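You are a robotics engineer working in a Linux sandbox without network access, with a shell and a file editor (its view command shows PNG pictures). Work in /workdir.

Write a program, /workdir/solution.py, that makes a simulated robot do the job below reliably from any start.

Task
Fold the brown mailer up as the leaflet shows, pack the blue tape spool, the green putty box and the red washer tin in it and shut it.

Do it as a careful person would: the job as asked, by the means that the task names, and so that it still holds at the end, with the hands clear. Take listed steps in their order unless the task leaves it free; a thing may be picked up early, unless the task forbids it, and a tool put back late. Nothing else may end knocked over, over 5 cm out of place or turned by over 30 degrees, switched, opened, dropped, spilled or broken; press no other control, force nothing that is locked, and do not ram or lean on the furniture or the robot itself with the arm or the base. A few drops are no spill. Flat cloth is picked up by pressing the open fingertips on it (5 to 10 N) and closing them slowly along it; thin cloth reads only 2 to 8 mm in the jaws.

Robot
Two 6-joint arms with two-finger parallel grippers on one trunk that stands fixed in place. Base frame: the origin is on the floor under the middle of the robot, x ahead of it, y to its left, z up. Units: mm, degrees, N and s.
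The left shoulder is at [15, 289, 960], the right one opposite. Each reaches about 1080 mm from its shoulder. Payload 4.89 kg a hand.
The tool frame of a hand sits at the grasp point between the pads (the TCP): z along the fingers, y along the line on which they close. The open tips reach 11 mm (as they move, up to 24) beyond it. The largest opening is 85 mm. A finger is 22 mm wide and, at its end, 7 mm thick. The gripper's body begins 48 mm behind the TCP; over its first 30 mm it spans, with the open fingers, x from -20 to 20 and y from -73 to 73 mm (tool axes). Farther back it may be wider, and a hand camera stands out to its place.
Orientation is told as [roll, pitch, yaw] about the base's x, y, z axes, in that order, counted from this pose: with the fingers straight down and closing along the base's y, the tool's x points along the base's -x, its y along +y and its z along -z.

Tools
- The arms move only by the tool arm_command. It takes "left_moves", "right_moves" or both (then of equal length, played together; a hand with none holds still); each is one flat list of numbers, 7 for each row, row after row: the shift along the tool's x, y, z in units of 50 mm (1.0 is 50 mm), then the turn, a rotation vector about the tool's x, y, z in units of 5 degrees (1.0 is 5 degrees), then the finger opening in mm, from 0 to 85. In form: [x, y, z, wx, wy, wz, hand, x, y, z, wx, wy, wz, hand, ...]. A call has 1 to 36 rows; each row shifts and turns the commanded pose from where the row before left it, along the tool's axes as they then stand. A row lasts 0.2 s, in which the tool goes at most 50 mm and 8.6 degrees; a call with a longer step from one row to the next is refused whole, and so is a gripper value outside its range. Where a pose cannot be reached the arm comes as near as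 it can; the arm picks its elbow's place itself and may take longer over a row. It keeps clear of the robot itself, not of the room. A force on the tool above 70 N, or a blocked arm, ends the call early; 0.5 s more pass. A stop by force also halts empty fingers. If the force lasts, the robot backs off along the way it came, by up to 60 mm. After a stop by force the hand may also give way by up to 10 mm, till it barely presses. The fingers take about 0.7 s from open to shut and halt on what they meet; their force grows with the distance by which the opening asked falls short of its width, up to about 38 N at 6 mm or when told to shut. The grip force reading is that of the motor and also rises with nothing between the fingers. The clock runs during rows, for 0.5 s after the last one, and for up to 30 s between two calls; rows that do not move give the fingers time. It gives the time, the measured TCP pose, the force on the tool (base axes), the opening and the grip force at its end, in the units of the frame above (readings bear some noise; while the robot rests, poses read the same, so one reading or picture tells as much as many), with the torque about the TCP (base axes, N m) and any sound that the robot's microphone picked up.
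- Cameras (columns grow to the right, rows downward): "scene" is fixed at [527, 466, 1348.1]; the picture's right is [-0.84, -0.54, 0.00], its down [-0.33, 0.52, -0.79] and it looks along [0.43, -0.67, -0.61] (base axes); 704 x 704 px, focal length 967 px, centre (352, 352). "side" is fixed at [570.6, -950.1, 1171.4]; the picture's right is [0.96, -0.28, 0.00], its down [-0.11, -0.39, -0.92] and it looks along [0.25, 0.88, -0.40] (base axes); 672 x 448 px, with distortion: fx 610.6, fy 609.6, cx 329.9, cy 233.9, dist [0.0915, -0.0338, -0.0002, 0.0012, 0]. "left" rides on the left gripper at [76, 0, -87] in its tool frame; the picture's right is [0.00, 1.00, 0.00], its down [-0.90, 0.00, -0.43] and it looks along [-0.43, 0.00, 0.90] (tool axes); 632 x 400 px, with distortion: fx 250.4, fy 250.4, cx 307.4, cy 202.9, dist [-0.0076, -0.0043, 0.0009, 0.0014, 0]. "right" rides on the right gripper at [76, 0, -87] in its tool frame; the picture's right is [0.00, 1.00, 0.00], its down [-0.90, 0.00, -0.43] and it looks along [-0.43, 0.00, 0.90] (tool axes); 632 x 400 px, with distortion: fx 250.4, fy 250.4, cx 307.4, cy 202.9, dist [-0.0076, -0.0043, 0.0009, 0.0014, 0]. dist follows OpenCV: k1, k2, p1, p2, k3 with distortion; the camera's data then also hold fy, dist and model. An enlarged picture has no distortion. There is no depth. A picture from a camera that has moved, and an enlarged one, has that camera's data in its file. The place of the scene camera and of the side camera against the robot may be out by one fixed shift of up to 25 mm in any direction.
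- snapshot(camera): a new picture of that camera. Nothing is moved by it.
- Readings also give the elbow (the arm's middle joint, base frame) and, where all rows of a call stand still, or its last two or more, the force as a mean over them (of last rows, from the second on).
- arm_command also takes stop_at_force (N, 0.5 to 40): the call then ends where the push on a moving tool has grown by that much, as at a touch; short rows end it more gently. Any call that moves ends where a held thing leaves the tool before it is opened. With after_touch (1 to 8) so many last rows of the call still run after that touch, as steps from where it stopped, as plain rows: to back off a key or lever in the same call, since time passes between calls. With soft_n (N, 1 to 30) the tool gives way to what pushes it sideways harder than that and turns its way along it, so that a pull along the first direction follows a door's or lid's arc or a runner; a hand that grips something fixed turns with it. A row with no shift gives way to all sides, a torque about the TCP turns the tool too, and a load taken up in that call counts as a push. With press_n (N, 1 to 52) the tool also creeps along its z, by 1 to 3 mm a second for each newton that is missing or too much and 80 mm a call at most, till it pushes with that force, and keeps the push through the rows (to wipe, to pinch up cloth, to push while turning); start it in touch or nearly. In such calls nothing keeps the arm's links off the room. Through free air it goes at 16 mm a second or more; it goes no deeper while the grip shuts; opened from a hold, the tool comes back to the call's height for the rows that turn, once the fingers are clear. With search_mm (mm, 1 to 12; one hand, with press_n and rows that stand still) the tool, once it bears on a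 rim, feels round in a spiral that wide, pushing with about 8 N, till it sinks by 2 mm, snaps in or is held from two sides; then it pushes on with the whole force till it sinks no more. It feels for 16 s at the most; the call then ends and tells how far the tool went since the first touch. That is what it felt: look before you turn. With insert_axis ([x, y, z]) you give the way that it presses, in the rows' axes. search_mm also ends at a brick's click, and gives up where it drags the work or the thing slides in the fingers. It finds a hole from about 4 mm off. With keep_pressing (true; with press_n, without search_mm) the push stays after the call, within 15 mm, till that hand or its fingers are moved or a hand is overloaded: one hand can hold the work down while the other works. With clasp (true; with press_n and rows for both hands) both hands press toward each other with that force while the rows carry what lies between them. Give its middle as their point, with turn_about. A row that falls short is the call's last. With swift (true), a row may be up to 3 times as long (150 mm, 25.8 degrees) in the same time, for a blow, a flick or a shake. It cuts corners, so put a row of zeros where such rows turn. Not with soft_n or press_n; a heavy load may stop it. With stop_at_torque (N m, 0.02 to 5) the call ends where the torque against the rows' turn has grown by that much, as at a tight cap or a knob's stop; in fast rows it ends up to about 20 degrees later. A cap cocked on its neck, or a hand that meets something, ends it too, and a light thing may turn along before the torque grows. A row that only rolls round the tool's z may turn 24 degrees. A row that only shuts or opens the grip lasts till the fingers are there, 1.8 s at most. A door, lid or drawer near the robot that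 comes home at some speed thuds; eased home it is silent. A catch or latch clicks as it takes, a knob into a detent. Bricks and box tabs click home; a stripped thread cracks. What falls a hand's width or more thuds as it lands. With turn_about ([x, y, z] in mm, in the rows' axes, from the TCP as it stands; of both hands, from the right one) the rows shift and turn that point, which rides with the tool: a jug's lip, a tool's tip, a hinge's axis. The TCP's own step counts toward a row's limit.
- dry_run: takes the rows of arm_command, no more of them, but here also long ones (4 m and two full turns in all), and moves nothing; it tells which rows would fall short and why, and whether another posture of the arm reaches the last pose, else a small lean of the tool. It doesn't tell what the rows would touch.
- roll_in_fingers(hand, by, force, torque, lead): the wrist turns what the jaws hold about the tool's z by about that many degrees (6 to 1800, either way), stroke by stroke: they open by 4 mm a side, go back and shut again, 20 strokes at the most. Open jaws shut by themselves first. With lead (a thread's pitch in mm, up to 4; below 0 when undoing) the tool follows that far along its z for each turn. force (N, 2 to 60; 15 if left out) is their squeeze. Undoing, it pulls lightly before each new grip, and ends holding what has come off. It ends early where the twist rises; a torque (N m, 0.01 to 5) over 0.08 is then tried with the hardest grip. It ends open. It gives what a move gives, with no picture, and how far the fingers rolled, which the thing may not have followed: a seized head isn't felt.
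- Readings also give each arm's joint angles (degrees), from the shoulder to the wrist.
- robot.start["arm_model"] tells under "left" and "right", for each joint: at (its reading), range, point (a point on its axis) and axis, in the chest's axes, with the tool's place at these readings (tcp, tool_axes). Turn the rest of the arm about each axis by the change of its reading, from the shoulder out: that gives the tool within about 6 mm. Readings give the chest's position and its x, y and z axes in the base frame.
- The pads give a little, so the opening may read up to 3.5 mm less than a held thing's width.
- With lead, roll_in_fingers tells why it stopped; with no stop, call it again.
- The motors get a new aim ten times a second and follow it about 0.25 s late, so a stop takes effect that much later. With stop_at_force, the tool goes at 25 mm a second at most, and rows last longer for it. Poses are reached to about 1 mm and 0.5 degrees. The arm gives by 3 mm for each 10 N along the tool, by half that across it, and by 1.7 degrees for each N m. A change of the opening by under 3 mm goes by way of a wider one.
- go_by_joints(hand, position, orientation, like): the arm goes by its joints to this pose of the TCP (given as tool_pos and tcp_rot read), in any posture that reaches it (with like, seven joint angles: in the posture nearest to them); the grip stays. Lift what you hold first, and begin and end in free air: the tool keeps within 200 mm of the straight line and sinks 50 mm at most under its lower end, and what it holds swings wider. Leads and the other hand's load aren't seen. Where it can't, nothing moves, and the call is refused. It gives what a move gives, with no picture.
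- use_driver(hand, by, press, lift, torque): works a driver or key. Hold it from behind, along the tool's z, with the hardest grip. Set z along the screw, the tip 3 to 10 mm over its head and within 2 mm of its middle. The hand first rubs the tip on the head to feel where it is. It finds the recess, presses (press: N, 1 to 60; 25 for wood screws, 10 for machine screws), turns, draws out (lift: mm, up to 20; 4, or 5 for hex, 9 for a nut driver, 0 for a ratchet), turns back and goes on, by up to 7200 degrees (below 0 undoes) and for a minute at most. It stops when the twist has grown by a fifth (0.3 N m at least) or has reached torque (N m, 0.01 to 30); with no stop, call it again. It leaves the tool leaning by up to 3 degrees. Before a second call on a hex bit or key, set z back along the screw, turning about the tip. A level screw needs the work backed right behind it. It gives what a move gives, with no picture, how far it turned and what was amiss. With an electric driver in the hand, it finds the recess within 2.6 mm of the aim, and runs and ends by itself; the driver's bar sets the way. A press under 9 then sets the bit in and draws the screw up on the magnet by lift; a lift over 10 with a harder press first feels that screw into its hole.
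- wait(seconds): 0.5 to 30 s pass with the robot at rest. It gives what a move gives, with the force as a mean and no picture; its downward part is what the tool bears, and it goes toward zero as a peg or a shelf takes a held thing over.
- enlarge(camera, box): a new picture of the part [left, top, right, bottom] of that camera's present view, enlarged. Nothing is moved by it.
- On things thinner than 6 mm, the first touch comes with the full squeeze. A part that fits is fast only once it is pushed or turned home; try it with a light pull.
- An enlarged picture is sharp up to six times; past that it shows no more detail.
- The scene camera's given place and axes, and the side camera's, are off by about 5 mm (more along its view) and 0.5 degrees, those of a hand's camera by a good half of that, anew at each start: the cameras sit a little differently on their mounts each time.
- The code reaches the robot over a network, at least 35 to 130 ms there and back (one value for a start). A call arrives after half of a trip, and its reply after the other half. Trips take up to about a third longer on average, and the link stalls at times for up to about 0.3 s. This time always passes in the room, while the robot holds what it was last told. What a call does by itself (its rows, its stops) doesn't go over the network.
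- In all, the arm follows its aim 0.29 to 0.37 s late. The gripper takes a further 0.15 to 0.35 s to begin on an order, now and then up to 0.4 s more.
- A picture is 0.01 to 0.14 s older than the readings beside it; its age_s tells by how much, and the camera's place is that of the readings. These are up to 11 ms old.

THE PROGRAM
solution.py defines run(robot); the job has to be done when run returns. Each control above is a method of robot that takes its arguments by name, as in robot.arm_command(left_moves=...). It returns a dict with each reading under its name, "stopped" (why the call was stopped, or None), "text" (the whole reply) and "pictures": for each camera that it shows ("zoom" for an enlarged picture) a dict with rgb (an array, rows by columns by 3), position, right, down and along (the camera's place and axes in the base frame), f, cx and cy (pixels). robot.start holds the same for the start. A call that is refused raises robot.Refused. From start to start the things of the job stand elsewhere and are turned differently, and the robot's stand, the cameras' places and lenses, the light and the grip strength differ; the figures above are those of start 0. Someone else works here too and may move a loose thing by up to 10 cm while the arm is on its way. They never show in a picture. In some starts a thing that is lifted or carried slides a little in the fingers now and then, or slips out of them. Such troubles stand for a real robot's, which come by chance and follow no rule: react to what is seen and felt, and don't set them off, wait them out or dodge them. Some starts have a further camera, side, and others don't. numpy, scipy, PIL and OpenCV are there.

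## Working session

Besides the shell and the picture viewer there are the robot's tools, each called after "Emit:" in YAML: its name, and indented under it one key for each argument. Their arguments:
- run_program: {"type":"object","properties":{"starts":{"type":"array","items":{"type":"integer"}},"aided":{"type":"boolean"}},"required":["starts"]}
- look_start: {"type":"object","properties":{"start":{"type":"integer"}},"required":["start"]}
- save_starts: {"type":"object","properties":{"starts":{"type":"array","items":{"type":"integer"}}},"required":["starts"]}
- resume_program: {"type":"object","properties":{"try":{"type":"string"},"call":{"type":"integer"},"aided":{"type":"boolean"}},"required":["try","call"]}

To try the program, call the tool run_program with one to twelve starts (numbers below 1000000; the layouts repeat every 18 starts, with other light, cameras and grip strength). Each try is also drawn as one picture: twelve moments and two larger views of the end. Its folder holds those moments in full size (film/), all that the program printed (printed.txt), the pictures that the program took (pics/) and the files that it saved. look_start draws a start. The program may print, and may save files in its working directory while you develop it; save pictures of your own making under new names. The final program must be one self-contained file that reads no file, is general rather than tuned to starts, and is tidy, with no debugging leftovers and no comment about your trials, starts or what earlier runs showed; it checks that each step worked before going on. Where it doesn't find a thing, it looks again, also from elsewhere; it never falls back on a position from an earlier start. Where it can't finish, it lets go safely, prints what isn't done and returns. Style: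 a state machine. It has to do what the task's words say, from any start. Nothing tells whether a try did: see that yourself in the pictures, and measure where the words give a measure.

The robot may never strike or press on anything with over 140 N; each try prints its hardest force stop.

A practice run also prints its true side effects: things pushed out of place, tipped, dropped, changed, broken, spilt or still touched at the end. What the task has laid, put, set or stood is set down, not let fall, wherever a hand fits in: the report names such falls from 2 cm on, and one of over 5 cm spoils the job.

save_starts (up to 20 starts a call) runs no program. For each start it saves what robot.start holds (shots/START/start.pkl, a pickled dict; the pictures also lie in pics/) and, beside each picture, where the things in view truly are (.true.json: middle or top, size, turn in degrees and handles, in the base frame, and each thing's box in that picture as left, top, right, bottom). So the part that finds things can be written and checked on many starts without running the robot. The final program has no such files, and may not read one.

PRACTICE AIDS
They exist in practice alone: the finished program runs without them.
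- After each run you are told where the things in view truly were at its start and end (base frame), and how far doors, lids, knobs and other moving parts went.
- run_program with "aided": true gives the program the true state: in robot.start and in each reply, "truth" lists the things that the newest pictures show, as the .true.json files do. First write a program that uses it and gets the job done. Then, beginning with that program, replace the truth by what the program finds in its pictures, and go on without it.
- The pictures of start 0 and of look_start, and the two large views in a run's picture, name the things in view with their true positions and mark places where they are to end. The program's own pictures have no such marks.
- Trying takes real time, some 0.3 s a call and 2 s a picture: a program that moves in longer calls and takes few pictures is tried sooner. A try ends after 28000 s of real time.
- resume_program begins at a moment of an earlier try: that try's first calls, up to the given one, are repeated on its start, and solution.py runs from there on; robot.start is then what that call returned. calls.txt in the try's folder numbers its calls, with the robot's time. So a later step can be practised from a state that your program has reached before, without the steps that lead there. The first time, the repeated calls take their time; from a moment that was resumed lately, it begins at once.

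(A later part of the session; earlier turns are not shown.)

```bash
cd /workdir; cat src/5_job.py
```

```text
# ---------------------------------------------------------------- the job

ARM_BASE = {side: vec(60, side * 420, 0) for side in HAND}
USUAL_TABLE = 720
PLACE = {"x": 3, "y": 3, "yaw": 1.5}


class Job:
    """Each state method does one step, checks it and names the next state."""

    def __init__(self, robot):
        self.robot = robot
        self.arms = Arms(robot)
        self.model = flat_model(USUAL_TABLE)
        self.white = {}
        self.edge = None
        self.places = {}
        self.waiting = []
        self.carrier = None
        self.holder = None

    # ---- moving and looking

    @property
    def frame(self):
        return mailer_frame(self.model)

    def move(self, ways, **options):
        """Like Arms.move, with poses in the mailer's frame."""
        return self.arms.move({side: [self.frame * pose for pose in way] for side, way in ways.items()}, **options)

    def go(self, side, *poses, **options):
        return self.move({side: poses}, **options)

    def view(self, side):
        picture = self.robot.snapshot(camera=HAND[side])["pictures"][HAND[side]]
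        view = View(picture, side, self.model, self.white.get(side))
        self.white[side] = view.white
        return view

    def look_from(self, poses):
        """Takes a picture from each of the poses {side: pose}, given in the base frame."""
        self.arms.move({side: [pose] for side, pose in poses.items()}, exact=False)
        for side in poses:
            if np.linalg.norm(self.arms.aim[side].p - self.arms.measured(side).p) > 2.5:
                self.arms.settle(side)
        return [self.view(side) for side in poses]

    def refit(self, views, spread, least=0.4):
        model, agreement = fit_mailer(views, self.model, spread)
        if agreement >= least:
            self.model = model
        return agreement >= least

    def inspect(self, *sides, angles=()):
        """Finds the mailer anew from the lookouts, along with the fold angles that are in doubt."""
        spread = {**PLACE, **dict(angles)}
        views = self.look_from({side: self.frame * lookout(side) for side in sides})
        if self.refit(views, spread):
            return
        views += self.look_from({side: self.frame * lookout(side).shift(-50, side * 50, 30) for side in sides})
        if not self.refit(views, {**spread, "x": 40, "y": 40, "yaw": 10}):
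            raise Trouble("the mailer is not seen where it should be")

    def parked(self, side):
        return looking(vec(470, self.model["y"] + side * 420, self.model["table"] + 370))

    def pinch(self, side, pose, opening=30, distance=70):
        if distance:
            self.go(side, pose.back(distance).jaws(opening))
            self.arms.settle(side)
        self.go(side, pose.jaws(opening), pose, pose)
        if not 1 < self.arms.width(side) < 14:
            raise Trouble("the card is not between the fingers")

    def release(self, side, opening=30, distance=70):
        pose = self.arms.aim[side].jaws(opening)
        self.arms.move({side: [pose, pose, pose, pose.back(distance)]})

    def press(self, side, pose, force, above=60):
        """Lowers the fingertips until they bear on something near the pose; gives the pose of first touch."""
        self.arms.move({side: [pose.shift(z=above), pose.shift(z=above), pose.shift(z=12)]})
        if not self.arms.move({side: [pose.shift(z=-20)]}, step=3, touch=3):
            raise Trouble("the fingertips met nothing")
        touched = self.arms.measured(side)
        self.arms.move({side: [self.arms.aim[side].shift(z=-0.3 * force)]}, step=3)
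        return touched

    def let_go(self):
        for side in HAND:
            self.arms.settle(side)
            self.release(side, min(85, self.arms.width(side) + 20))

    # ---- finding the blank and bringing it to the table's edge

    def survey(self):
        views = []
        for x, y in ((700, 0), (640, -90), (760, 90)):
            height = self.model["table"] + 400
            views += self.look_from({LEFT: looking(vec(x - 20, y + 130, height), pitch=16),
                                     RIGHT: looking(vec(x + 20, y - 260, height), pitch=16)})
            self.model = search_blank(views, self.model)
            if self.refit(views, {"x": 8, "y": 8, "yaw": 3}, least=0.3):
                self.note_things(views)
                return "feel_edge" if self.edge is None else "place_blank"
        raise Trouble("the flat mailer is not to be seen")

    def note_things(self, views):
        for thing in THINGS:
            found = [sighting for view in views for sighting in sightings(view, thing, self.model)]
            if found:
                self.places[thing.name] = min(found, key=lambda sighting: sighting.misfit)

    def feel_edge(self):
        """Touches the table's front edge with a fingertip, beside the blank."""
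        for distance in (230, 330):
            start = tips_at(vec(self.model["x"] - distance, self.model["y"] + 300, self.model["table"] - 14), DOWN)
            self.arms.move({LEFT: [start.shift(z=150), start.shift(z=35)]})
            if not self.arms.move({LEFT: [start]}, step=4, touch=4):
                break
        else:
            raise Trouble("the table reaches too far toward the robot")
        if not self.arms.move({LEFT: [start.shift(x=distance)]}, step=2.5, touch=4):
            raise Trouble("the table's edge is not felt")
        self.edge = self.arms.measured(LEFT).p[0] + 11
        here = self.arms.aim[LEFT]
        self.arms.move({LEFT: [here.shift(x=-25), here.shift(x=-25, z=200)]})
        return "place_blank"

    def place_blank(self):
        """Slides the blank under two fingertips until its front wall hangs over the edge."""
        goal = vec(self.edge + OVERHANG, -205 + 0.55 * (self.edge - 515), 0)
        side = RIGHT if self.model["y"] < 0 else LEFT
        watch = looking(vec(goal[0] + 40, goal[1], self.model["table"] + 350))
        watch = watch.shift(y=-side * (290 + max(0, -side * (self.model["y"] - goal[1]))))
        spot = vec(35, 0, THICKNESS)
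        fingers = tips_at(spot, turn(Z, -wrap(self.model["yaw"]) / 2) @ DOWN, 85)
        self.look_from({-side: watch})
        self.arms.move({side: [self.frame * fingers.shift(z=150)]})
        touched = self.press(side, self.frame * fingers, 10)
        self.model["table"] = touched.p[2] - fingers.p[2]
        for _ in range(7):
            pressed = self.arms.aim[side]
            if not self.refit([self.view(-side)], {"x": 15, "y": 15, "yaw": 6}, least=0.3):
                self.arms.move({side: [pressed.shift(z=200)]})
                return "survey"
            shift = (goal - self.frame.p) * vec(1, 1, 0)
            yaw = wrap(self.model["yaw"])
            if abs(shift[0]) < 4 and abs(shift[1]) < 8 and abs(yaw) < 1.5:
                self.arms.move({side: [pressed.shift(z=200)]})
                return "calibrate"
            under = self.frame.local(pressed.p) * vec(1, 1, 0)
            there = pressed._replace(p=goal + under + pressed.p[2] * Z)
            self.arms.move({side: [there, there._replace(R=turn(Z, -yaw) @ there.R)]}, step=8)
            self.model.update(x=goal[0] - 0.1 * shift[0], y=goal[1] - 0.1 * shift[1], yaw=0.1 * yaw)
        raise Trouble("the blank does not follow the fingertips")

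    def calibrate(self):
        """Sees the blank from several sides, which shows how the cameras sit on the hands."""
        views = []
        for side in HAND:
            self.arms.move({-side: [self.parked(-side)]}, exact=False)
            for yaw, height in ((-55, 320), (0, 250), (55, 320), (0, 350)):
                views += self.look_from({side: self.frame * looking(vec(10, side * 80, height), yaw)})
        self.note_things(views)
        mounts = {("mount", side, i): 3 if i < 3 else 0.3 for side in HAND for i in range(6)}
        model, _ = fit_mailer(views, self.model, {"x": 8, "y": 8, "yaw": 3})
        self.model, agreement = fine_fit(views, model, model, {"x": 8, "y": 8, "yaw": 3, **mounts})
        if agreement < 0.5:
            return "survey"
        self.move({side: [lookout(side)] for side in HAND})
        if abs(self.model["x"] - self.edge - OVERHANG) > 9 or abs(wrap(self.model["yaw"])) > 4:
            return "place_blank"
        return "back_wall"

    # ---- folding

    def back_wall(self):
        """The left hand holds the floor; the right pushes the back wall far over, so that it stays upright."""
        way_in = [floor_hold(90, 140), floor_hold(45, 140), floor_hold(0, 110)]
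        self.go(LEFT, *[pose.jaws(30) for pose in way_in + [floor_hold(0, 30)]])
        self.go(LEFT, floor_hold().jaws(30), touch=4)
        self.pinch(LEFT, floor_hold(), distance=0)
        self.move({LEFT: [tipped(1) * floor_hold()]}, step=10)
        self.go(RIGHT, *[tipped(1) * pose for pose in (
            back_push(45).shift(y=-170), back_push(-8).shift(y=-90), back_push(-8))])
        angles = sweep(-8, 165, 5)
        tilts = [tipped(np.interp(angle, [30, 90], [1, 0])) for angle in angles]
        self.move({LEFT: [tilt * floor_hold() for tilt in tilts],
                   RIGHT: [tilt * back_push(angle) for tilt, angle in zip(tilts, angles)]})
        self.arms.wait(10)
        self.go(RIGHT, *map(back_push, sweep(165, 70, 10)), back_push(70).shift(y=-140))
        self.model["back"] = 88
        self.release(LEFT, distance=0)
        self.go(LEFT, *[pose.jaws(30) for pose in way_in[::-1]])
        self.inspect(LEFT, RIGHT, angles={"back": 8, "lid": 4, "flap": 3})
        if not 78 < self.model["back"] < 100:
            raise Trouble("the back wall does not stand")
        return "front_wall"

    def hand_over(self, side):
        if self.holder:
            self.release(self.holder, 24)
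        self.holder = side

    def hold_front(self, side):
        """Has this hand hold the front wall upright, taking it over from the other hand if that has it."""
        if self.holder == side:
            return
        angle = self.model["front"]
        if not self.holder:
            self.go(side, *[front_hold(side, way, 140).jaws(24) for way in (90, (90 + angle) / 2)])
        self.pinch(side, front_hold(side, angle), 24, 80)
        self.go(side, *[front_hold(side, way) for way in sweep(angle, UPRIGHT)])
        self.model["front"] = UPRIGHT
        self.hand_over(side)

    def front_wall(self):
        """The left hand raises the front wall, slides the mailer back from the edge and keeps hold."""
        self.hold_front(LEFT)
        self.model.update(x=max(690, self.edge + 80), y=-165, yaw=0)
        self.go(LEFT, front_hold(LEFT, UPRIGHT), step=10)
        return "right_ears"

    def fold_tab(self, side, end, crease, roll, farthest, seconds):
        def push(angle):
            return tab_push(side, end, crease, roll, angle)

        behind = push(0).shift(x=end * 22)
        self.go(side, behind.back(120), behind, *map(push, sweep(0, farthest)), push(farthest), push(farthest))
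        self.arms.wait(seconds)
        self.go(side, *map(push, sweep(farthest, 60, 15)), push(60).back(80))

    def fold_ears(self, side):
        self.hold_front(-side)
        self.inspect(side, angles={"back": 4, "lid": 2})
        self.fold_tab(side, -1, vec(-54, side * 90, 20), 25, 152, 5)
        self.fold_tab(side, 1, vec(54, side * 90, 15), 45, 156, 5)
        ears = [("front ear", side), ("back ear", side)]
        self.model.update(dict.fromkeys(ears, 88))
        self.inspect(side, angles={"back": 3, "lid": 2, **dict.fromkeys(ears, 12)})
        if min(self.model[ear] for ear in ears) < 65:
            raise Trouble("an ear still sticks out")

    def right_ears(self):
        self.fold_ears(RIGHT)
        return "left_ears"

    def left_ears(self):
        self.fold_ears(LEFT)
        return "left_wall"

    def roll_wall(self, side, hold):
        """Raises a side wall, rolls its inner half over the ears and presses the tabs home."""
        self.go(side, wall_tip(side, 250, 100, 50), wall_tip(side, 250, 16, 50))
        self.go(-side, *[hinged(-side * 93.4 * Y, X, side * angle) * hold for angle in (3, 6, 9, 11)])
        self.go(side, wall_tip(side, 195, 16, 50))
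        self.move({-side: [hold], side: [wall_tip(side, 197, 20, 50)]}, step=8)
        self.go(side, *[outer_push(side, angle) for angle in sweep(15, 90)])
        self.go(side, *[inner_push(side, angle) for angle in (0, 0, 0, *sweep(0, 120))])
        clicks = self.arms.clicks
        for pose in inner_squeeze(side):
            self.go(side, pose, step=5)
        self.arms.wait(1)
        self.go(side, *[wall_tip(side, 75, z, 0, 30) for z in (18, 18, 75)], *[wall_tip(side, 87.5, 75, 0)] * 2)
        self.go(side, wall_tip(side, 87.5, 53, 0), step=5)
        self.go(side, wall_tip(side, 87.5, 80, 0))
        self.model.update({(name, side): 90 for name in ("outer", "rim", "inner", "front ear", "back ear")})
        self.inspect(side, angles={"back": 2, "lid": 2})
        if self.arms.clicks == clicks:
            raise Trouble("the side wall's tabs did not click")

    def left_wall(self):
        self.hold_front(RIGHT)
        R = turn(Z, -10) @ rolled(LEFT, 55)
        self.go(LEFT, *[tips_at(vec(x, y, 110), R) for x, y in ((20, 190), (110, 190), (110, 80))])
        self.go(LEFT, tips_at(vec(52, 80, 110), R), tips_at(vec(80, 80, 110), R), step=6)
        self.go(LEFT, tips_at(vec(90, 190, 110), R))
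        self.roll_wall(LEFT, front_hold(RIGHT, UPRIGHT))
        return "right_wall"

    def right_wall(self):
        self.pinch(LEFT, wall_hold(LEFT), 30, 80)
        self.hand_over(LEFT)
        self.inspect(RIGHT, angles={"back": 2, "lid": 2, "front": 3})
        self.roll_wall(RIGHT, wall_hold(LEFT))
        self.hand_over(None)
        return "pack"

    # ---- packing

    def inspect_box(self, *sides, angles=()):
        """Like inspect, once the side walls keep the front and back walls nearly upright."""
        self.model.update(front=86, back=87)
        self.inspect(*sides, angles={"front": 0.7, "back": 0.7, "lid": 2, **dict(angles)})

    def inside(self, thing):
        if thing.name not in self.places:
            return False
        x, y, _ = self.frame.local(self.places[thing.name].p)
        return abs(x) < 50 and abs(y) < 85

    def look_inside(self):
        self.inspect_box(LEFT, RIGHT)
        views = self.look_from({RIGHT: self.frame * looking(vec(-30, 0, 340), pitch=12)})
        self.go(RIGHT, lookout(RIGHT))
        for thing in filter(self.inside, THINGS):
            del self.places[thing.name]
        self.note_things(views)

    def find(self, thing):
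        """Looks where the thing was last seen, and then all over the table."""
        spots = [vec(900, 100, 0), vec(900, -380, 0), vec(720, 120, 0), vec(720, -400, 0), vec(980, -60, 0),
                 vec(980, -260, 0), vec(900, 280, 0)]
        last = self.places.pop(thing.name, None)
        for spot in ([last.p] if last else []) + spots:
            side = self.side_of(spot)
            ray = (spot - ARM_BASE[side]) * vec(1, 1, 0)
            eye = ARM_BASE[side] + unit(ray) * min(np.linalg.norm(ray) - 90, 730) + (self.model["table"] + 345) * Z
            views = self.look_from({side: looking(eye, bearing(ray), 0), -side: self.frame * lookout(-side).shift(y=-side * 80)})
            self.note_things(views)
            if thing.name in self.places:
                return self.places[thing.name]
        raise Trouble(f"the {thing.name} is not to be seen")

    def side_of(self, point):
        return LEFT if self.frame.local(point)[1] > 0 else RIGHT

    def is_free(self, pose, thing):
        """Whether a hand there keeps off the box and the other things."""
        balls = [((0, y, 0), 14) for y in (-pose.w / 2 - 4, pose.w / 2 + 4)] + HAND_BALLS
        centres = Frame(pose.p, pose.R).point(np.array([centre for centre, _ in balls], float))
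        radii = vec(*(radius for _, radius in balls))
        local = self.frame.local(centres)
        gaps = [np.linalg.norm(local - np.clip(local, *block), axis=1) - radii for block in BOX_BLOCKS]
        for name, seen in self.places.items():
            if name != thing.name:
                spine = turn(Z, seen.yaw) @ X * (seen.size[0] - seen.size[1]) / 2
                gaps += [np.linalg.norm(centres - seen.p - end * spine - 18 * Z, axis=1) - radii - seen.size[1] / 2
                         for end in (-1, 0, 1)]
        return np.min(gaps) > 0

    def choose(self, thing, poses_for):
        """The first hand and pose, of those that poses_for(side, heading) offers, that is free and in reach."""
        place = self.places[thing.name].p
        for side in (self.side_of(place), -self.side_of(place)):
            for pose in poses_for(bearing(place - ARM_BASE[side])):
                way = [pose.back(110), pose]
                if all(self.is_free(step, thing) for step in way) and self.arms.reaches(side, way + [pose.shift(z=30)]):
                    return side, pose
        return None, None

    def close_look(self, side, thing, pose):
        """Looks at the thing from just before it, and moves the pose along with it; None if it is gone."""
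        before = self.places[thing.name]
        self.arms.move({side: [pose.back(110).jaws(85), pose.back(50).jaws(85)]})
        self.arms.settle(side)
        for seen in sightings(self.view(side), thing, self.model):
            twist = wrap(seen.yaw - before.yaw, 180) * (seen.size[0] != seen.size[1])
            if np.linalg.norm(seen.p - before.p) < 20 and abs(twist) < 20 and seen.size == before.size:
                self.places[thing.name] = seen
                return Frame(seen.p, turn(Z, twist)) * pose.shift(*-before.p)
        self.arms.move({side: [pose.back(110).jaws(85), pose.back(230).jaws(85)]})
        return None

    def draw_near(self, thing):
        """Slides a thing that cannot be gripped where it lies toward the arm, under a fingertip."""
        seen = self.places[thing.name]
        side, pose = self.choose(thing, lambda heading: [
            pad_corner_at(seen.p + seen.size[2] * Z, lean, heading + swing)
            for lean in (20, 32, 42) for swing in (0, -35, 35, -70, 70)])
        if side is None:
            raise Trouble(f"the {thing.name} is out of reach")
        pose = self.close_look(side, thing, pose)
        if pose is None:
            return
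        ray = (seen.p - ARM_BASE[side]) * vec(1, 1, 0)
        goal = self.frame.local(seen.p - unit(ray) * max(np.linalg.norm(ray) - 860, 40))
        goal[1] = side * max(side * goal[1], 170 if goal[0] > 150 else 215)
        shift = (self.frame.point(goal) - seen.p) * vec(1, 1, 0)
        self.press(side, pose, 6, above=25)
        there = self.arms.aim[side].shift(*shift)
        self.arms.move({side: [there]}, step=10)
        self.arms.move({side: [there.shift(z=60), there.shift(z=230).jaws(85)]}, exact=False)
        self.places[thing.name] = seen._replace(p=seen.p + shift)

    def pack(self):
        self.look_inside()
        self.waiting = [thing for thing in THINGS if not self.inside(thing)]
        return "pick" if self.waiting else "wings"

    def pick(self):
        thing = self.waiting[0]
        seen = self.find(thing)
        if self.inside(thing):
            return "pack"

        def grips(heading):
            if seen.size[0] == seen.size[1]:
                yaws = [heading + swing for swing in (0, -30, 30, -60, 60, -90, 90)]
            else:
                yaws = sorted((heading + wrap(seen.yaw + flip - heading) for flip in (0, 180)), key=lambda yaw: abs(yaw - heading))
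            return [grip_at(seen.p, seen.size, yaw, 14) for yaw in yaws if abs(yaw - heading) < 115]

        side, pose = self.choose(thing, grips)
        if side is None:
            self.draw_near(thing)
            return "pick"
        pose = self.close_look(side, thing, pose)
        if pose is None:
            return "pick"
        self.arms.move({side: [pose.back(35)] * 3})
        if not self.arms.move({side: [pose]}, step=5, touch=6):
            self.arms.move({side: [pose.jaws(0)] * 3 + [pose.jaws(0).shift(z=28)]}, step=10)
        if abs(self.arms.width(side) - seen.size[1]) > 5:
            self.arms.move({side: [pose.shift(z=28).jaws(85), pose.back(230).jaws(85)]}, exact=False)
            return "pick"
        self.carrier = side
        return "put_in"

    def put_in(self):
        """Carries the thing low round the lid, over the side wall, and sets it on the box's floor."""
        thing, side = self.waiting[0], self.carrier
        size = self.places[thing.name].size
        slot = grip_at(vec(*thing.slot, THICKNESS), size, 0, 0).jaws(0)
        x, y, z = self.frame.local(self.arms.aim[side].p)
        beside = slot._replace(p=vec(slot.p[0], side * 215, z))
        above = slot.shift(z=70)
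        for way in ([beside._replace(p=vec(x, side * max(side * y, 215), z)), beside],
                    [above._replace(p=vec(above.p[0], side * 175, above.p[2])), above]):
            self.go(side, *way, step=20)
            if self.arms.width(side) < size[1] - 6:
                self.places[thing.name] = self.places[thing.name]._replace(p=self.arms.aim[side].p)
                self.arms.move({side: [self.arms.aim[side].shift(z=190).jaws(85)]}, exact=False)
                return "pack"
        self.arms.settle(side)
        if not self.go(side, slot.shift(z=25), step=5, touch=3):
            self.go(side, slot.shift(z=-5), step=2, touch=3)
        height = self.frame.local(self.arms.measured(side).p)[2] - slot.p[2]
        if height > 19:
            raise Trouble(f"the {thing.name} does not go down into the box")
        there = self.arms.aim[side].jaws(size[1] + 7)
        self.arms.move({side: [there, there, there, there.shift(z=size[2] + 8)]}, step=15)
        if thing.aside and height < 6:
            behind = tips_at(vec(*thing.slot, THICKNESS + 8), leaning(LEAN)).shift(y=-np.sign(thing.aside) * (size[1] / 2 + 19))
            self.go(side, *[behind.shift(z=25)] * 4)
            if not self.go(side, behind, step=4, touch=3):
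                self.go(side, behind.shift(y=thing.aside + np.sign(thing.aside) * 7), step=4)
                self.go(side, behind.shift(y=thing.aside))
        there = self.arms.aim[side]
        self.arms.move({side: [there.shift(z=70), there.shift(x=-40, z=200)]})
        del self.places[thing.name]
        return "pack"

    # ---- shutting

    def wings(self):
        """Folds each lid wing forward while the other hand steadies the lid by its flap."""
        for side in HAND:
            self.inspect_box(side, -side)
            self.go(-side, flap_hold(-side, 0).back(110).jaws(40))
            self.pinch(-side, flap_hold(-side, 0), 40)
            self.fold_tab(side, 1, vec(56, side * 82.4, 118), 45, 153, 6)
            self.release(-side, 40, 110)
            self.model["wing", side] = 90
        wings = [("wing", side) for side in HAND]
        self.inspect_box(LEFT, RIGHT, angles=dict.fromkeys(wings, 6))
        if min(self.model[wing] for wing in wings) < 75:
            raise Trouble("a lid wing does not stay folded")
        return "flap"

    def flap(self):
        """The left hand holds the box from now on; the right one creases the tuck flap."""
        self.go(LEFT, tips_at(vec(-30, 120, 240), DOWN, 30), corner_hold(LEFT).shift(-20, 0, 90).jaws(30))
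        self.pinch(LEFT, corner_hold(LEFT), 30, 50)

        def hold(angle):
            return flap_hold(RIGHT, angle, 40, 0)

        self.go(RIGHT, hold(0).shift(0, -60, 90).jaws(40))
        self.pinch(RIGHT, hold(0), 40)
        self.go(RIGHT, *map(hold, sweep(0, 92)))
        self.arms.wait(5)
        self.go(RIGHT, *map(hold, sweep(92, 52)))
        self.release(RIGHT, 30, 50)
        self.model["flap"] = 51
        self.arms.move({RIGHT: [self.arms.aim[RIGHT].shift(z=40).jaws(85)]})
        return "shut"

    def shut(self):
        """Tips the lid forward, squeezes the flap in under it, steers it behind the front wall and presses."""
        def push(lid):
            return lid_push(lid, np.interp(lid, [0, 30], [14, 22]), 0, 85)

        self.go(RIGHT, push(-12).shift(z=70))
        self.arms.settle(RIGHT)
        self.go(RIGHT, *map(push, sweep(-12, 30, 5)), *[lid_push(32, 22, tilt, 85) for tilt in sweep(0, -36, 6)])
        self.go(RIGHT, *[lid_push(32, 22, -36, opening) for opening in (75, 65, 56, 56)], step=4)
        self.go(RIGHT, *[lid_and_flap(32, flap, 56) for flap in sweep(50, 90, 5)])
        self.go(RIGHT, *[lid_and_flap(32, 114, 43)] * 3, step=3)
        self.release(LEFT, 24, 90)
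        for lid in (40, 50, 58, 63, 68):
            self.go(RIGHT, lid_and_flap(lid - 5, 114, 43), lid_and_flap(lid, 114, 43), step=5)
        self.go(RIGHT, lid_push(69, 38, 28, 56), lid_push(70, 38, 0, 56), step=3)
        self.go(RIGHT, *[lid_push(lid, 38, 0, 56) for lid in (78, 86, 92)], step=4)
        self.arms.wait(8)
        self.arms.move({RIGHT: [self.arms.aim[RIGHT].shift(z=90)]})
        self.model.update(lid=90, flap=88)
        self.inspect_box(LEFT, RIGHT, angles={"lid": 6})
        if self.model["lid"] < 82:
            raise Trouble("the lid does not stay shut")
        return "done"


def run(robot):
    job = Job(robot)
    state, visits = "survey", Counter()
    while state != "done":
        visits[state] += 1
        state = getattr(job, state)()
```

```bash
cd /workdir; cat src/2_vision.py src/4_poses.py
```

```text
# ---------------------------------------------------------------- vision

class View:
    """A picture of a hand camera, with its colours measured against the bare table's."""

    def __init__(self, picture, side, model, white=None):
        self.side = side
        self.position = np.array(picture["position"], float)
        self.axes = np.array([picture[axis] for axis in ("right", "down", "along")], float).T
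        self.focal = vec(picture["f"], picture.get("fy", picture["f"]))
        self.centre = vec(picture["cx"], picture["cy"]) - 0.5
        self.dist = np.array(picture.get("dist", np.zeros(5)), float)
        rgb = cv2.GaussianBlur(picture["rgb"].astype(np.float32), (0, 0), 0.7) + 6
        self.light = rgb.max(axis=2)
        self.white = self.table_colour(np.log(rgb), model) if white is None else white
        red, green, blue = np.moveaxis(np.log(rgb) - self.white, 2, 0)
        self.warmth = (red - blue) / 0.44
        self.brown = np.clip(self.warmth, 0, 1) * (red - green < 0.55)
        self.vote = (2 * self.brown - 1) * (self.light > 60)
        self.tint = {"red": red - np.maximum(green, blue),
                     "green": green - np.maximum(red, blue),
                     "blue": blue - np.maximum(red, green)}

    def table_colour(self, logs, model):
        """The commonest of the cool colours in the middle of the work top."""
        spots = ground_grid((660, 1000), (-400, 250), 6, model["table"])
        colours = np.stack([self.sample(logs[..., i], self.project(spots, model)) for i in range(3)], -1)
        colours = colours[colours.max(axis=-1) > np.log(70)]
        warmth = colours[:, 0] - colours[:, 2]
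        return np.median(colours[abs(warmth - np.percentile(warmth, 25)) < 0.06], axis=0)

    def frame(self, model):
        error = vec(*(model["mount", self.side, i] for i in range(6)))
        return Frame(self.position, self.axes) * Frame(error[:3], turn(error[3:], 1))

    def project(self, points, model):
        local = self.frame(model).local(points)
        x, y = np.moveaxis(np.clip(local[..., :2] / np.maximum(local[..., 2:], 1), -1.8, 1.8), -1, 0)
        k1, k2, p1, p2, k3 = self.dist
        r = x * x + y * y
        gain = 1 + r * (k1 + r * (k2 + r * k3))
        bent = [x * gain + 2 * p1 * x * y + p2 * (r + 2 * x * x),
                y * gain + 2 * p2 * x * y + p1 * (r + 2 * y * y)]
        return np.stack(bent, -1) * self.focal + self.centre

    def ground(self, pixel, height, model):
        """Roughly where the ray through a pixel comes down to a height."""
        frame = self.frame(model)
        ray = frame.R @ vec(*(pixel - self.centre) / self.focal, 1)
        return frame.p + ray * (height - frame.p[2]) / min(ray[2], -1e-3)

    @staticmethod
    def sample(image, pixels):
        return map_coordinates(image, [pixels[..., 1], pixels[..., 0]], order=1)

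    def silhouette(self, pixels):
        mask = np.zeros(self.light.shape, np.uint8)
        for panel in np.split(pixels, PANEL_ENDS, axis=1):
            cv2.fillConvexPoly(mask, cv2.convexHull(np.int32(panel.reshape(-1, 2) * 16)), 1, shift=4)
        return mask

    def edge_matches(self, model, reach):
        """For the points on the mailer's silhouette: face, index, normal, and where the brown really ends."""
        points, directions = mailer_outline(model)
        pixels = self.project(points, model)
        mask = self.silhouette(pixels).astype(np.float32)
        normals = (self.project(points[0] + directions, model) - pixels[0]) @ vec((0, 1), (-1, 0))
        normals /= np.linalg.norm(normals, axis=1, keepdims=True) + 1e-9
        normals *= np.where(self.sample(mask, pixels.mean(axis=0) + 3 * normals) < 0.5, 1, -1)[:, None]
        face = np.argmax((pixels * normals).sum(axis=2), axis=0)
        start = pixels[face, np.arange(len(face))]
        steps = np.arange(-reach - 2, reach + 2.1, 0.5)
        probes = start[:, None] + steps[:, None] * normals[:, None]
        seen = (self.sample(self.light, probes) > 1).all(axis=1)
        clean = ((self.sample(mask, probes) > 0.5) == (steps < 0))[:, abs(steps) > 1.2].all(axis=1)
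        index = np.flatnonzero(seen & clean)
        brown = self.sample(self.brown, probes[index])
        last = np.clip(np.argmax(np.cumsum(brown - 0.5, axis=1), axis=1), 4, len(steps) - 6)
        window = probes[index[:, None], last[:, None] + np.arange(-4, 6)]
        warmth, light = self.sample(self.warmth, window), self.sample(self.light, window)
        inside, outside = warmth[:, :2].mean(axis=1), warmth[:, -2:].mean(axis=1)
        good = (inside > 0.7) & (inside < 1.8) & (outside < 0.4) & (light[:, -1] > 0.45 * light[:, 0])
        share = np.clip((warmth - outside[:, None]) / np.maximum(inside - outside, 0.1)[:, None], 0, 1)
        found = window[:, 0] + (0.5 * share.sum(axis=1) - 0.25)[:, None] * normals[index]
        return face[index][good], index[good], normals[index][good], found[good], len(index)


def ground_grid(x_range, y_range, spacing, height):
    x, y = np.meshgrid(np.arange(*x_range, spacing), np.arange(*y_range, spacing))
    return np.stack([x, y, np.full(x.shape, height)], -1).astype(float)


def search_blank(views, model, spacing=5):
    """The best place and turn for the flat blank anywhere in the views."""
    grid = ground_grid((300, 1300), (-800, 600), spacing, model["table"] + THICKNESS)
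    votes = np.mean([view.sample(view.vote, view.project(grid, model)) for view in views], axis=0)
    half = 310 // spacing
    results = []
    for yaw in range(-180, 180, 5):
        shape = np.zeros((2 * half + 1, 2 * half + 1), np.float32)
        for panel in PANELS.values():
            corners = np.array(panel.corners) @ turn(Z, yaw)[:2, :2].T / spacing + half
            cv2.fillPoly(shape, [np.int32(corners * 16)], 1, shift=4)
        template = 2 * shape - cv2.dilate(shape, np.ones((11, 11)))
        scores = cv2.filter2D(votes.astype(np.float32), -1, template, borderType=cv2.BORDER_CONSTANT)
        _, score, _, (column, row) = cv2.minMaxLoc(scores)
        results.append((score, yaw, *grid[row, column, :2]))
    _, yaw, x, y = max(results)
    return {**model, "x": x, "y": y, "yaw": yaw}


def rough_fit(views, model, spread):
    """Varies one value after the other so that the silhouette covers the most brown."""
    def score(trial):
        points = mailer_outline(trial)[0]
        covered = sum((view.vote * view.silhouette(view.project(points, trial))).sum() for view in views)
        return covered - 20 * sum(((trial[key] - model[key]) / spread[key]) ** 2 for key in spread)

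    best = model
    for width in (2, 1, 0.5):
        for key in spread:
            trials = [{**best, key: best[key] + k * width * spread[key]} for k in np.linspace(-1, 1, 7)]
            best = max(trials, key=score)
    return best


def fine_fit(views, prior, model, spread):
    """Draws the silhouette onto the edges of the brown; gives the model and the share of edge that agrees."""
    keys = list(spread)
    sigma = vec(*spread.values())
    for reach in (8, 6, 4, 3, 3):
        matches = [view.edge_matches(model, reach) for view in views]

        def misses(trial):
            points = mailer_outline(trial)[0]
            return np.concatenate([((found - view.project(points[face, index], trial)) * normals).sum(axis=1)
                                   for view, (face, index, normals, found, _) in zip(views, matches)])

        miss = misses(model)
        slopes = np.array([(miss - misses({**model, key: model[key] + 0.05})) / 0.05 for key in keys]).T * sigma
        gone = vec(*(model[key] - prior[key] for key in keys)) / sigma
        step = np.zeros(len(keys))
        for _ in range(6):
            weighted = slopes.T / (1 + ((miss - slopes @ step) / (reach / 4)) ** 2) ** 2 / 4
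            step = np.linalg.solve(weighted @ slopes + np.eye(len(keys)), weighted @ miss - gone)
        model = {**model, **{key: model[key] + change for key, change in zip(keys, step * sigma)}}
    return model, np.sum(abs(miss - slopes @ step) < 1.5) / max(sum(match[-1] for match in matches), 50)


def fit_mailer(views, model, spread):
    return fine_fit(views, model, rough_fit(views, model, spread), spread)


Thing = namedtuple("Thing", "name colour tint pale_rim size slot aside")
Sighting = namedtuple("Sighting", "misfit p yaw size")

THINGS = (Thing("blue tape spool", "blue", 0.25, True, (52, 52, 16), (21, 17), 29),
          Thing("green putty box", "green", 0.18, False, (85, 30, 18), (3, -28), -28),
          Thing("red washer tin", "red", 0.5, False, (46, 46, 16), (-18, 1), 0))
RING = np.array([(cos(a), sin(a)) for a in range(0, 360, 15)])


def resting_shapes(thing):
    """The ways a thing can show: how unusual that is, its size as it lies, and points that span its colour."""
    length, width, height = thing.size
    if length == width:
        flat = np.array([(*rim * width / 2, z) for z in (-height / 2, height / 2) for rim in RING])
    else:
        flat = np.array([(x, y, z) for z in (-height, height) for x in (-length, length) for y in (-width, width)]) / 2
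    shapes = [(0, thing.size, flat), (0.3, (length, height, width), flat[:, [0, 2, 1]])]
    if thing.pale_rim:
        shapes.append((0, thing.size, flat[flat[:, 2] > 0]))
    return shapes


def sightings(view, thing, model):
    """Patches of the thing's colour that have its size and shape, the best first."""
    mask = np.uint8((view.tint[thing.colour] > thing.tint) & (view.light > 30))
    mask = cv2.morphologyEx(mask, cv2.MORPH_CLOSE, np.ones((3, 3)))
    found = []
    for contour in cv2.findContours(mask, cv2.RETR_EXTERNAL, cv2.CHAIN_APPROX_NONE)[0]:
        pixels = contour[:, 0].astype(float)
        guess = view.ground(pixels.mean(axis=0), model["table"] + 10, model)
        scale = np.linalg.norm(guess - view.position) / view.focal[0]
        if not (30 < np.ptp(pixels, axis=0).max() * scale < 140 and scale < 3):
            continue
        extent = (pixels @ RING.T).max(axis=0) + 0.3
        for oddness, size, shape in resting_shapes(thing):
            def misses(values):
                place = Frame(vec(*values[:2], model["table"] + size[2] / 2), turn(Z, values[2]))
                miss = (view.project(place.point(shape), model) @ RING.T).max(axis=0) - extent
                return (miss - np.clip(miss.mean(), -0.8, 0.8)) * scale

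            best = min((least_squares(misses, [*guess[:2], yaw], max_nfev=15) for yaw in (5, 65, 125)),
                       key=lambda result: result.cost)
            misfit = np.sqrt(np.mean(best.fun ** 2)) / (1.5 + scale) + oddness
            if misfit < 1:
                found.append(Sighting(misfit, vec(*best.x[:2], model["table"]), best.x[2], size))
    return sorted(found, key=lambda sighting: sighting.misfit)


# ---------------------------------------------------------------- hand poses in the mailer's frame

CAMERA = vec(76, 0, -87)
LID_HINGE = vec(56, 0, 58.8)
LID_LENGTH = 105
OVERHANG = 27
UPRIGHT = 89.5
LEAN = 18
HAND_BALLS = [((0, -50, -80), 28), ((0, 50, -80), 28), ((82, 0, -100), 24), ((0, 0, -120), 56), ((0, 0, -240), 75)]
BOX_BLOCKS = [(vec(-60, -97, 0), vec(60, 97, 62)), (vec(50, -133, 60), vec(68, 133, 218))]


def looking(eye, yaw=0, pitch=10):
    R = turn(Z, yaw) @ turn(Y, pitch) @ DOWN
    return Pose(eye - R @ CAMERA, R, 85)


def lookout(side):
    return looking(vec(-70, side * 215, 340))


def rolled(side, roll):
    """Fingers down, the wrist leaning out to its own side."""
    return turn(X, -side * roll) @ DOWN


def leaning(lean, yaw=0):
    """Fingers down, the wrist leaning back toward the robot."""
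    return turn(Z, yaw) @ turn(Y, -lean) @ DOWN


def front_hold(side, angle, radius=50, offset=45, lean=25):
    """Pinches the front wall from its free edge, at a radius from its crease."""
    flat = Pose(vec(-54 - radius, side * offset, 1.5), axes(vec(cos(lean), -side * sin(lean), 0), side * Y), 0)
    return hinged(vec(-54, 0, 1.5), Y, angle) * flat


def floor_hold(angle=0, radius=12.5):
    """Pinches the front wall so deep that the left fingertips reach the floor panel."""
    return front_hold(LEFT, angle, radius, 35, 0)


def tipped(share):
    """Raises the blank's far right corner while its near left corner stays on the table."""
    pivot = vec(-OVERHANG, 217, 0)
    return hinged(pivot, X, -12 * share) * hinged(pivot, Y, -8 * share)


def back_push(angle):
    """The right fingertips behind the back wall and lid when these stand at an angle."""
    def at(*values):
        return np.interp(angle, [0, 45, 90, 130, 155, 180], values)

    heading = at(0, 5, 35, 45, 45, 45)
    R = turn(Y, -np.clip(angle, 0, 90)) @ axes(vec(-sin(heading), cos(heading), at(0, 0.15, 0.15, 0.05, 0, 0)), Z)
    behind = vec(54 + at(100, 100, 85, 50, 44, 44), -at(90, 90, 80, 50, 30, 30), 1.5 - at(13, 13, 13, 13, 9, 6.5))
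    return tips_at(hinged(vec(54, 0, 1.5), -Y, angle).point(behind), R)


def tab_push(side, end, crease, roll, angle):
    """Fingertips behind an ear or a wing that turns about an upright crease; end is -1 at the front."""
    gap = np.interp(angle, [0, 60, 90, 120, 150], [13, 14, 9, 13, 13])
    return tips_at(crease + turn(Z, side * end * angle) @ vec(end * gap, side * 35, 0), rolled(side, roll))


def wall_tip(side, y, z, roll, opening=0):
    """The tip of the inner finger at a point of the box's middle cross-section."""
    R = rolled(side, roll)
    return tips_at(vec(0, side * y, z) + side * opening / 2 * R[:, 1], R, opening)


def outer_push(side, angle):
    radius = np.interp(angle, [45, 90], [105, 95])
    return wall_tip(side, 93.4 + radius * cos(angle) + 9 * sin(angle), 1.5 + radius * sin(angle) - 9 * cos(angle),
                    np.interp(angle, [15, 90], [50, 30]))


def inner_push(side, angle):
    return wall_tip(side, 92 - 38 * sin(angle) + 9 * cos(angle), 59.5 + 38 * cos(angle) + np.interp(angle, [0, 70], [0, 4]),
                    np.interp(angle, [60, 120], [30, 15]), 46)


def inner_squeeze(side):
    """Closes the inner wall against the outer one, rising a little so that its tabs clear the floor."""
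    return [wall_tip(side, *values) for values in (
        (58, 32, 8, 40), (62, 24, 0, 36), (68, 18, 0, 30), (72, 16, 0, 26),
        (77, 17, 0, 21), (81, 19, 0, 16), (85, 20, 0, 11), (87, 20, 0, 6))]


def wall_hold(side):
    return tips_at(vec(0, side * 90, 25), DOWN)


def corner_hold(side):
    """Pinches a finished side wall from the front, out of the lid's way."""
    return tips_at(vec(-17, side * 90, 44), leaning(40))


def grip_at(foot, size, yaw, spare):
    """Open jaws round a thing that stands on the point foot, the fingertips clear of the ground."""
    tips = foot + turn(Z, yaw) @ vec(2, 0, size[2] - 9)
    return tips_at(tips, leaning(LEAN, yaw), size[1]).jaws(size[1] + spare)


def pad_corner_at(point, lean, yaw):
    """Shut fingers whose lowest corner is just beyond a point."""
    R = leaning(lean, yaw)
    return tips_at(point + turn(Z, yaw) @ (3 * X) - 11 * R[:, 0], R)


def flap_hold(side, angle, offset=15, lean=25):
    crease = LID_HINGE + LID_LENGTH * Z
    upright = Pose(crease + vec(0, side * offset, 36), axes(vec(0, -side * sin(lean), -cos(lean)), side * Y), 0)
    return hinged(crease, -Y, angle) * upright


def on_lid(lid, distance):
    """A point on the lid's outer face, at a distance from the flap's crease."""
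    return hinged(LID_HINGE, -Y, lid).point(LID_HINGE + vec(1.5, -20, LID_LENGTH - distance))


def lid_push(lid, distance, tilt, opening):
    """The right hand with its far finger on the lid and its near finger out over the flap."""
    across = vec(cos(tilt), 0, sin(tilt))
    return tips_at(on_lid(lid, distance) - across * opening / 2, axes(vec(sin(tilt), 0, -cos(tilt)), -Y), opening)


def lid_and_flap(lid, flap, opening):
    """The right hand astride the flap's crease, one fingertip on the lid and one on the flap."""
    crease = LID_HINGE + LID_LENGTH * vec(-sin(lid), -20 / LID_LENGTH, cos(lid))
    on_flap = crease + turn(Y, -lid - flap) @ vec(1.5, 0, 35)
    distance = brentq(lambda d: np.linalg.norm(on_lid(lid, d) - on_flap) - opening, 5, 90)
    span = on_lid(lid, distance) - on_flap
    return lid_push(lid, distance, np.degrees(np.arctan2(span[2], span[0])), opening)
```

```bash
cd /workdir; cat dev/harness.py dev/build.py dev/ed.py dev/s.sh dev/vis.py; ls runs | tail -8; cut -c1-220 runs/038_start17/log.txt | tail -40
```

```text
# ================= development harness
import pickle, base64, traceback, time
_log = open('log.txt', 'a')
def log(*a): _log.write(' '.join(str(x) for x in a) + '\n'); _log.flush()
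np.set_printoptions(precision=1, suppress=True, linewidth=200)
def short(k): return k if isinstance(k, str) else ('l' if k[1] > 0 else 'r') + ''.join(w[0] for w in k[0].split())
class Proxy:
    def __init__(s, r, n): s.r = r; s.start = r.start; s.n = n; s.T = {}; s.t = 0; s.take(r.start)
    def take(s, o):
        s.t = o.get('t', s.t)
        if 'truth' in o: s.now = {t['name'].replace('brown mailer ', ''): t for t in o['truth']}; s.T.update(s.now)
    def __getattr__(s, name):
        def call(**kw):
            o = getattr(s.r, name)(**kw); s.n += 1; s.take(o)
            if name in ('arm_command', 'wait'):
                extra = [l for l in o['text'].split('\n') if 'heard' in l or 'short by' in l] + ([o['stopped'][:70]] if o['stopped'] else [])
                hs = [h for h in HAND.values() if h + '_moves' in kw] or list(HAND.values())
                log('  .', s.n, *[f"{h[0]}{np.int32(np.round(o[h + '_tool_pos'])).tolist()} F{np.int32(np.round(o[h + '_ft_force'])).tolist()} w{o[h + '_width']}".replace(', ', ',') for h in hs], s.brief(), *(['!'] + extra if extra else []))
            return o
        return call
    def brief(s):
        if 'brown mailer' not in s.T: return ''
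        m = s.T['brown mailer']
        return 'T %d,%d,%d y%d t%d ' % (*m['centre'], wrap(m['yaw'] + 90), m['tilt']) + ' '.join(''.join(w[0] for w in n.split()) + '%.0f' % t['now'] for n, t in sorted(s.T.items()) if abs(t.get('now', 0)) >= 3 and not (n[:4] in ('left', 'righ') and abs(t['now'] - 90) < 4))
_fit = fit_mailer
def fit_mailer(views, model, spread):
    m, q = _fit(views, model, spread); R = JOB.robot; e = ''
    if 'brown mailer' in R.T:
        t = R.T['brown mailer']; e = 'err ' + str(vec(m['x'] - t['centre'][0], m['y'] - t['centre'][1], wrap(m['yaw'] - t['yaw'] - 90)))
    log(' fit', R.n, ''.join(HAND[v.side][0] for v in views), 'q%.2f' % q, ' '.join('%s=%.1f' % (short(k), m[k]) for k in spread), e)
    pickle.dump((model, spread, m, JOB.white, len(views), R.T), open('fit_%03d.pkl' % R.n, 'wb'))
    return m, q
_sight = sightings
def sightings(view, thing, model):
    f = _sight(view, thing, model); R = JOB.robot; t = R.T.get(thing.name)
    if f: log(' see', R.n, HAND[view.side][0], thing.colour, *['%.2f %s %.0f%s' % (x.misfit, x.p[:2], x.yaw, '' if x.size == thing.size else ' ODD') for x in f], *(['true', t['centre'], t['yaw'], t['tilt']] if t else []))
    return f
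def wrap_state(name):
    f = getattr(Job, name)
    def g(self):
        R = self.robot
        log('==', name, 'call', R.n, 't', R.t, R.brief())
        d = {k: v for k, v in self.__dict__.items() if k not in ('robot', 'arms')}
        d['places'] = {k: tuple(v) for k, v in d['places'].items()}; d['waiting'] = [t.name for t in d.get('waiting',[])]
        pickle.dump((name, R.n, d, {k: tuple(v) for k, v in self.arms.aim.items()}, self.arms.clicks), open('state_%03d.pkl' % R.n, 'wb'))
        if name in ('pack', 'done') and R.T: log(' items', *[(t.colour, np.int32(np.round(self.frame.local(vec(*R.T[t.name]['centre'])))).tolist(), R.T[t.name]['tilt']) for t in THINGS if t.name in R.T])
        if name == STOP: raise SystemExit
        try: return f(self)
        except Trouble as e:
            log('TROUBLE', name, e)
            if HALT: raise SystemExit
            raise
    setattr(Job, name, g)
for _n in STATES: 
    if hasattr(Job, _n): wrap_state(_n)
_init = Job.__init__; _run = run
def _job_init(self, robot):
    global JOB
    _init(self, robot); JOB = self
    if RESUME:
        name, n, d, aim, clicks = RESUME; self.__dict__.update(d); self.arms.aim = {k: Pose(*v) for k, v in aim.items()}; self.arms.clicks = clicks
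        self.places = {k: Sighting(*v) for k, v in d['places'].items()}
        self.waiting = [t for t in THINGS if t.name in d.get('waiting', [])]
        self.survey = lambda: (self.__dict__.pop('survey'), START or name)[1]
Job.__init__ = _job_init
def run(robot):
    try: _run(Proxy(robot, RESUME[1] if RESUME else 0))
    except SystemExit: pass
    except Exception: log(traceback.format_exc())
    log('== end', JOB.robot.n, JOB.robot.t, JOB.robot.brief(), 'edge', JOB.edge, 'table', JOB.model['table'], 'mounts', vec(*(JOB.model['mount', s, i] for s in HAND for i in range(6))))
"""build.py [final] [stop=STATE] [resume=runs/x/state_NNN.pkl] [start=STATE] [halt=0] [extra=file]"""
import sys,glob,base64,re
a=dict(x.split('=') if '=' in x else (x,1) for x in sys.argv[1:])
src=''.join(open(f).read() for f in sorted(glob.glob('/workdir/src/*.py')))
if 'final' not in a:
    states=sorted(set(re.findall(r'def (\w+)\(self\):',src))&set(re.findall(r'"(\w+)"',src)))
    states=[s for s in states if s not in('frame','width')]
    r='pickle.loads(base64.b64decode(%r))'%base64.b64encode(open(glob.glob(a['resume'])[0],'rb').read()) if 'resume' in a else 'None'
    if 'extra' in a: src+='\n'+open(a['extra']).read()
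    src+='\nimport pickle, base64\nSTATES=%r\nSTOP=%r\nSTART=%r\nHALT=%s\nRESUME=%s\n'%(states,a.get('stop'),a.get('start'),a.get('halt','1'),r)+open('/workdir/dev/harness.py').read()
compile(src,'solution.py','exec'); open('/workdir/solution.py','w').write(src)
def sub(f,*pairs):
    f='/workdir/src/'+f; s=open(f).read()
    for a,b in pairs:
        if isinstance(a,tuple):
            assert s.count(a[0])==1,(f,a[0],s.count(a[0])); i=s.index(a[0]); j=s.index(a[1],i) if a[1] else len(s); s=s[:i]+b+s[j:]
        else:
            assert s.count(a)==1,(f,a,s.count(a)); s=s.replace(a,b)
    open(f,'w').write(s)
#!/bin/bash
# summary of a run's log
grep -E "^(==| fit|TROUBLE|Trace|[A-Za-z]*Error)|!" $1/log.txt | sed -E 's/stopped in row ([0-9]+) \([a-z ]*\): the force on the tool changed.*/touch/; s/ (lbe|lfe|rbe|rfe)(8[89]|9[01])//g' | cut -c1-${2:-150}
import json,glob,sys,time,pickle
exec(''.join(open(f).read() for f in sorted(glob.glob('/workdir/src/[12]*.py'))))
np.set_printoptions(precision=1, suppress=True, linewidth=200)
def pic(f):
    c=json.load(open(f.replace('.png','.json'))); c['rgb']=cv2.imread(f)[:,:,::-1].copy(); return c
def truth(k):
    return {t['name']:t for f in glob.glob(f'/workdir/shots/{k%18}/pics/*.true.json') for t in json.load(open(f))['things']}
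def overlay(p,view,model,s=2):
    im=cv2.resize(p['rgb'][:,:,::-1],None,fx=s,fy=s,interpolation=cv2.INTER_CUBIC)
    P=view.project(mailer_outline(model)[0],model)
    for q in P[1]: cv2.circle(im,tuple(np.int32((q+.5)*s)),0,(255,0,0),-1)
    face,idx,n,found,_=view.edge_matches(model,3)
    for q,r in zip(found,P[face,idx]): cv2.circle(im,tuple(np.int32((q+.5)*s)),1,(0,255,0) if np.linalg.norm(q-r)<1.5 else (0,0,255),-1)
    return im
def fitcase(d,n):
    model,spread,m,white,k,T=pickle.load(open(f'{d}/fit_{n:03d}.pkl','rb'))
    fs=shots(d,n)[-k:]
    ps=[pic(f) for f in fs]; vs=[View(p,s,model,white[s]) for p,f in zip(ps,fs) for s in [LEFT if 'left' in f.split('/')[-1] else RIGHT]]
    return ps,vs,model,spread,m,T
def sheet(ims,cols,out='/workdir/m.png'):
    while len(ims)%cols: ims.append(ims[0]*0)
    cv2.imwrite(out,np.vstack([np.hstack(ims[i:i+cols]) for i in range(0,len(ims),cols)]))
def shots(d,n):
    calls=[int(l.split()[0]) for l in open(d+'/calls.txt') if 'snapshot' in l]; fs=[f for f in sorted(glob.glob(d+'/pics/*.png')) if not f.split('/')[-1].startswith('000')]
    return [f for c,f in zip(calls[-len(fs):],fs) if c<=n]
034_start9
035_start0
036_start0
037_start0
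038_start14
038_start15
038_start17
038_start3
== survey call 0 t 0.0 T 692,-206,721 y-17 t0 
  . 1 l[728,131,1014] F[1,-1,1] w85.3 r[770,-260,1014] F[0,0,0] w85.0 T 692,-206,721 y-17 t0 
 fit 3 lr q0.72 x=692.3 y=-206.6 yaw=-17.5 err [ 0.3 -0.6 -0.5]
 see 3 l blue 0.12 [916.3 -11.1] 128 0.59 [920.7 -13.7] -11 0.60 [908.7  -6.5] 58 ODD true [915.0, -11.0, 728.0] 25.0 0
 see 3 r blue 0.97 [915.3  -5.1] 128 true [915.0, -11.0, 728.0] 25.0 0
 see 3 r green 0.74 [ 895.2 -397.9] 158 true [893.0, -398.0, 729.0] 154.0 0
 see 3 l red 0.18 [796.5 153. ] -17 true [794.0, 152.0, 728.0] -27.0 0
 see 3 r red 0.25 [795.6 160. ] 106 true [794.0, 152.0, 728.0] -27.0 0
== feel_edge call 3 t 3.0 T 692,-206,721 y-17 t0 
  . 4 l[463,93,766] F[0,1,0] w0.1 T 692,-206,721 y-17 t0 
  . 5 l[462,94,730] F[0,-1,0] w0.1 T 692,-206,721 y-17 t0 
  . 6 l[509,94,729] F[-2,0,0] w0.1 T 692,-206,721 y-17 t0  ! stopped in row 21 (left hand): the force on the tool changed by as muc
  . 7 l[485,94,931] F[0,0,-1] w0.1 T 692,-206,721 y-17 t0 
== place_blank call 7 t 19.3 T 692,-206,721 y-17 t0 
  . 8 l[649,89,972] F[0,0,0] w85.2 T 692,-206,721 y-17 t0 
  . 10 r[726,-214,882] F[0,1,0] w85.0 T 692,-206,721 y-17 t0 
  . 11 r[727,-217,744] F[0,0,-1] w85.0 T 692,-206,721 y-17 t0 
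  . 12 r[727,-216,734] F[1,0,1] w85.0 T 692,-206,721 y-17 t0  ! stopped in row 6 (right hand): the force on the tool changed by as muc
  . 13 r[727,-216,733] F[0,0,4] w85.0 T 692,-206,721 y-17 t0 
 fit 14 l q0.45 x=692.2 y=-206.9 yaw=-17.8 err [ 0.2 -0.9 -0.8]
  . 15 r[584,-199,733] F[2,2,7] w86.1 T 603,-191,721 y-19 t0 
 fit 16 l q0.72 x=603.8 y=-192.2 yaw=-19.0 err [ 0.8 -1.2 -0. ]
  . 17 r[531,-216,733] F[1,1,7] w85.6 T 565,-200,722 y-16 t0 
 fit 18 l q0.75 x=565.3 y=-201.0 yaw=-15.4 err [ 0.3 -1.   0.6]
  . 19 r[518,-226,733] F[0,1,5] w86.0 T 555,-204,722 y-13 t0 
 fit 20 l q0.77 x=556.2 y=-205.5 yaw=-13.0 err [ 1.2 -1.5 -0. ]
  . 21 r[516,-232,733] F[-1,2,6] w86.0 T 550,-206,722 y-10 t0 
 fit 22 l q0.78 x=550.9 y=-207.2 yaw=-9.5 err [ 0.9 -1.2  0.5]
  . 23 r[517,-232,732] F[0,1,5] w86.6 T 549,-205,722 y-9 t0 
 fit 24 l q0.77 x=550.0 y=-206.6 yaw=-8.8 err [ 1.  -1.6  0.2]
  . 25 r[518,-232,732] F[-1,1,5] w86.6 T 549,-205,722 y-8 t0 fw-3
 fit 26 l q0.78 x=549.7 y=-206.8 yaw=-8.1 err [ 0.7 -1.8 -0.1]
  . 27 r[520,-233,733] F[0,2,4] w86.1 T 549,-206,722 y-7 t0 
TROUBLE place_blank the blank does not follow the fingertips
== end 27 45.2 T 549,-206,722 y-7 t0  edge 520.1 table 719.562515012012 mounts [0. 0. 0. 0. 0. 0. 0. 0. 0. 0. 0. 0.]
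```

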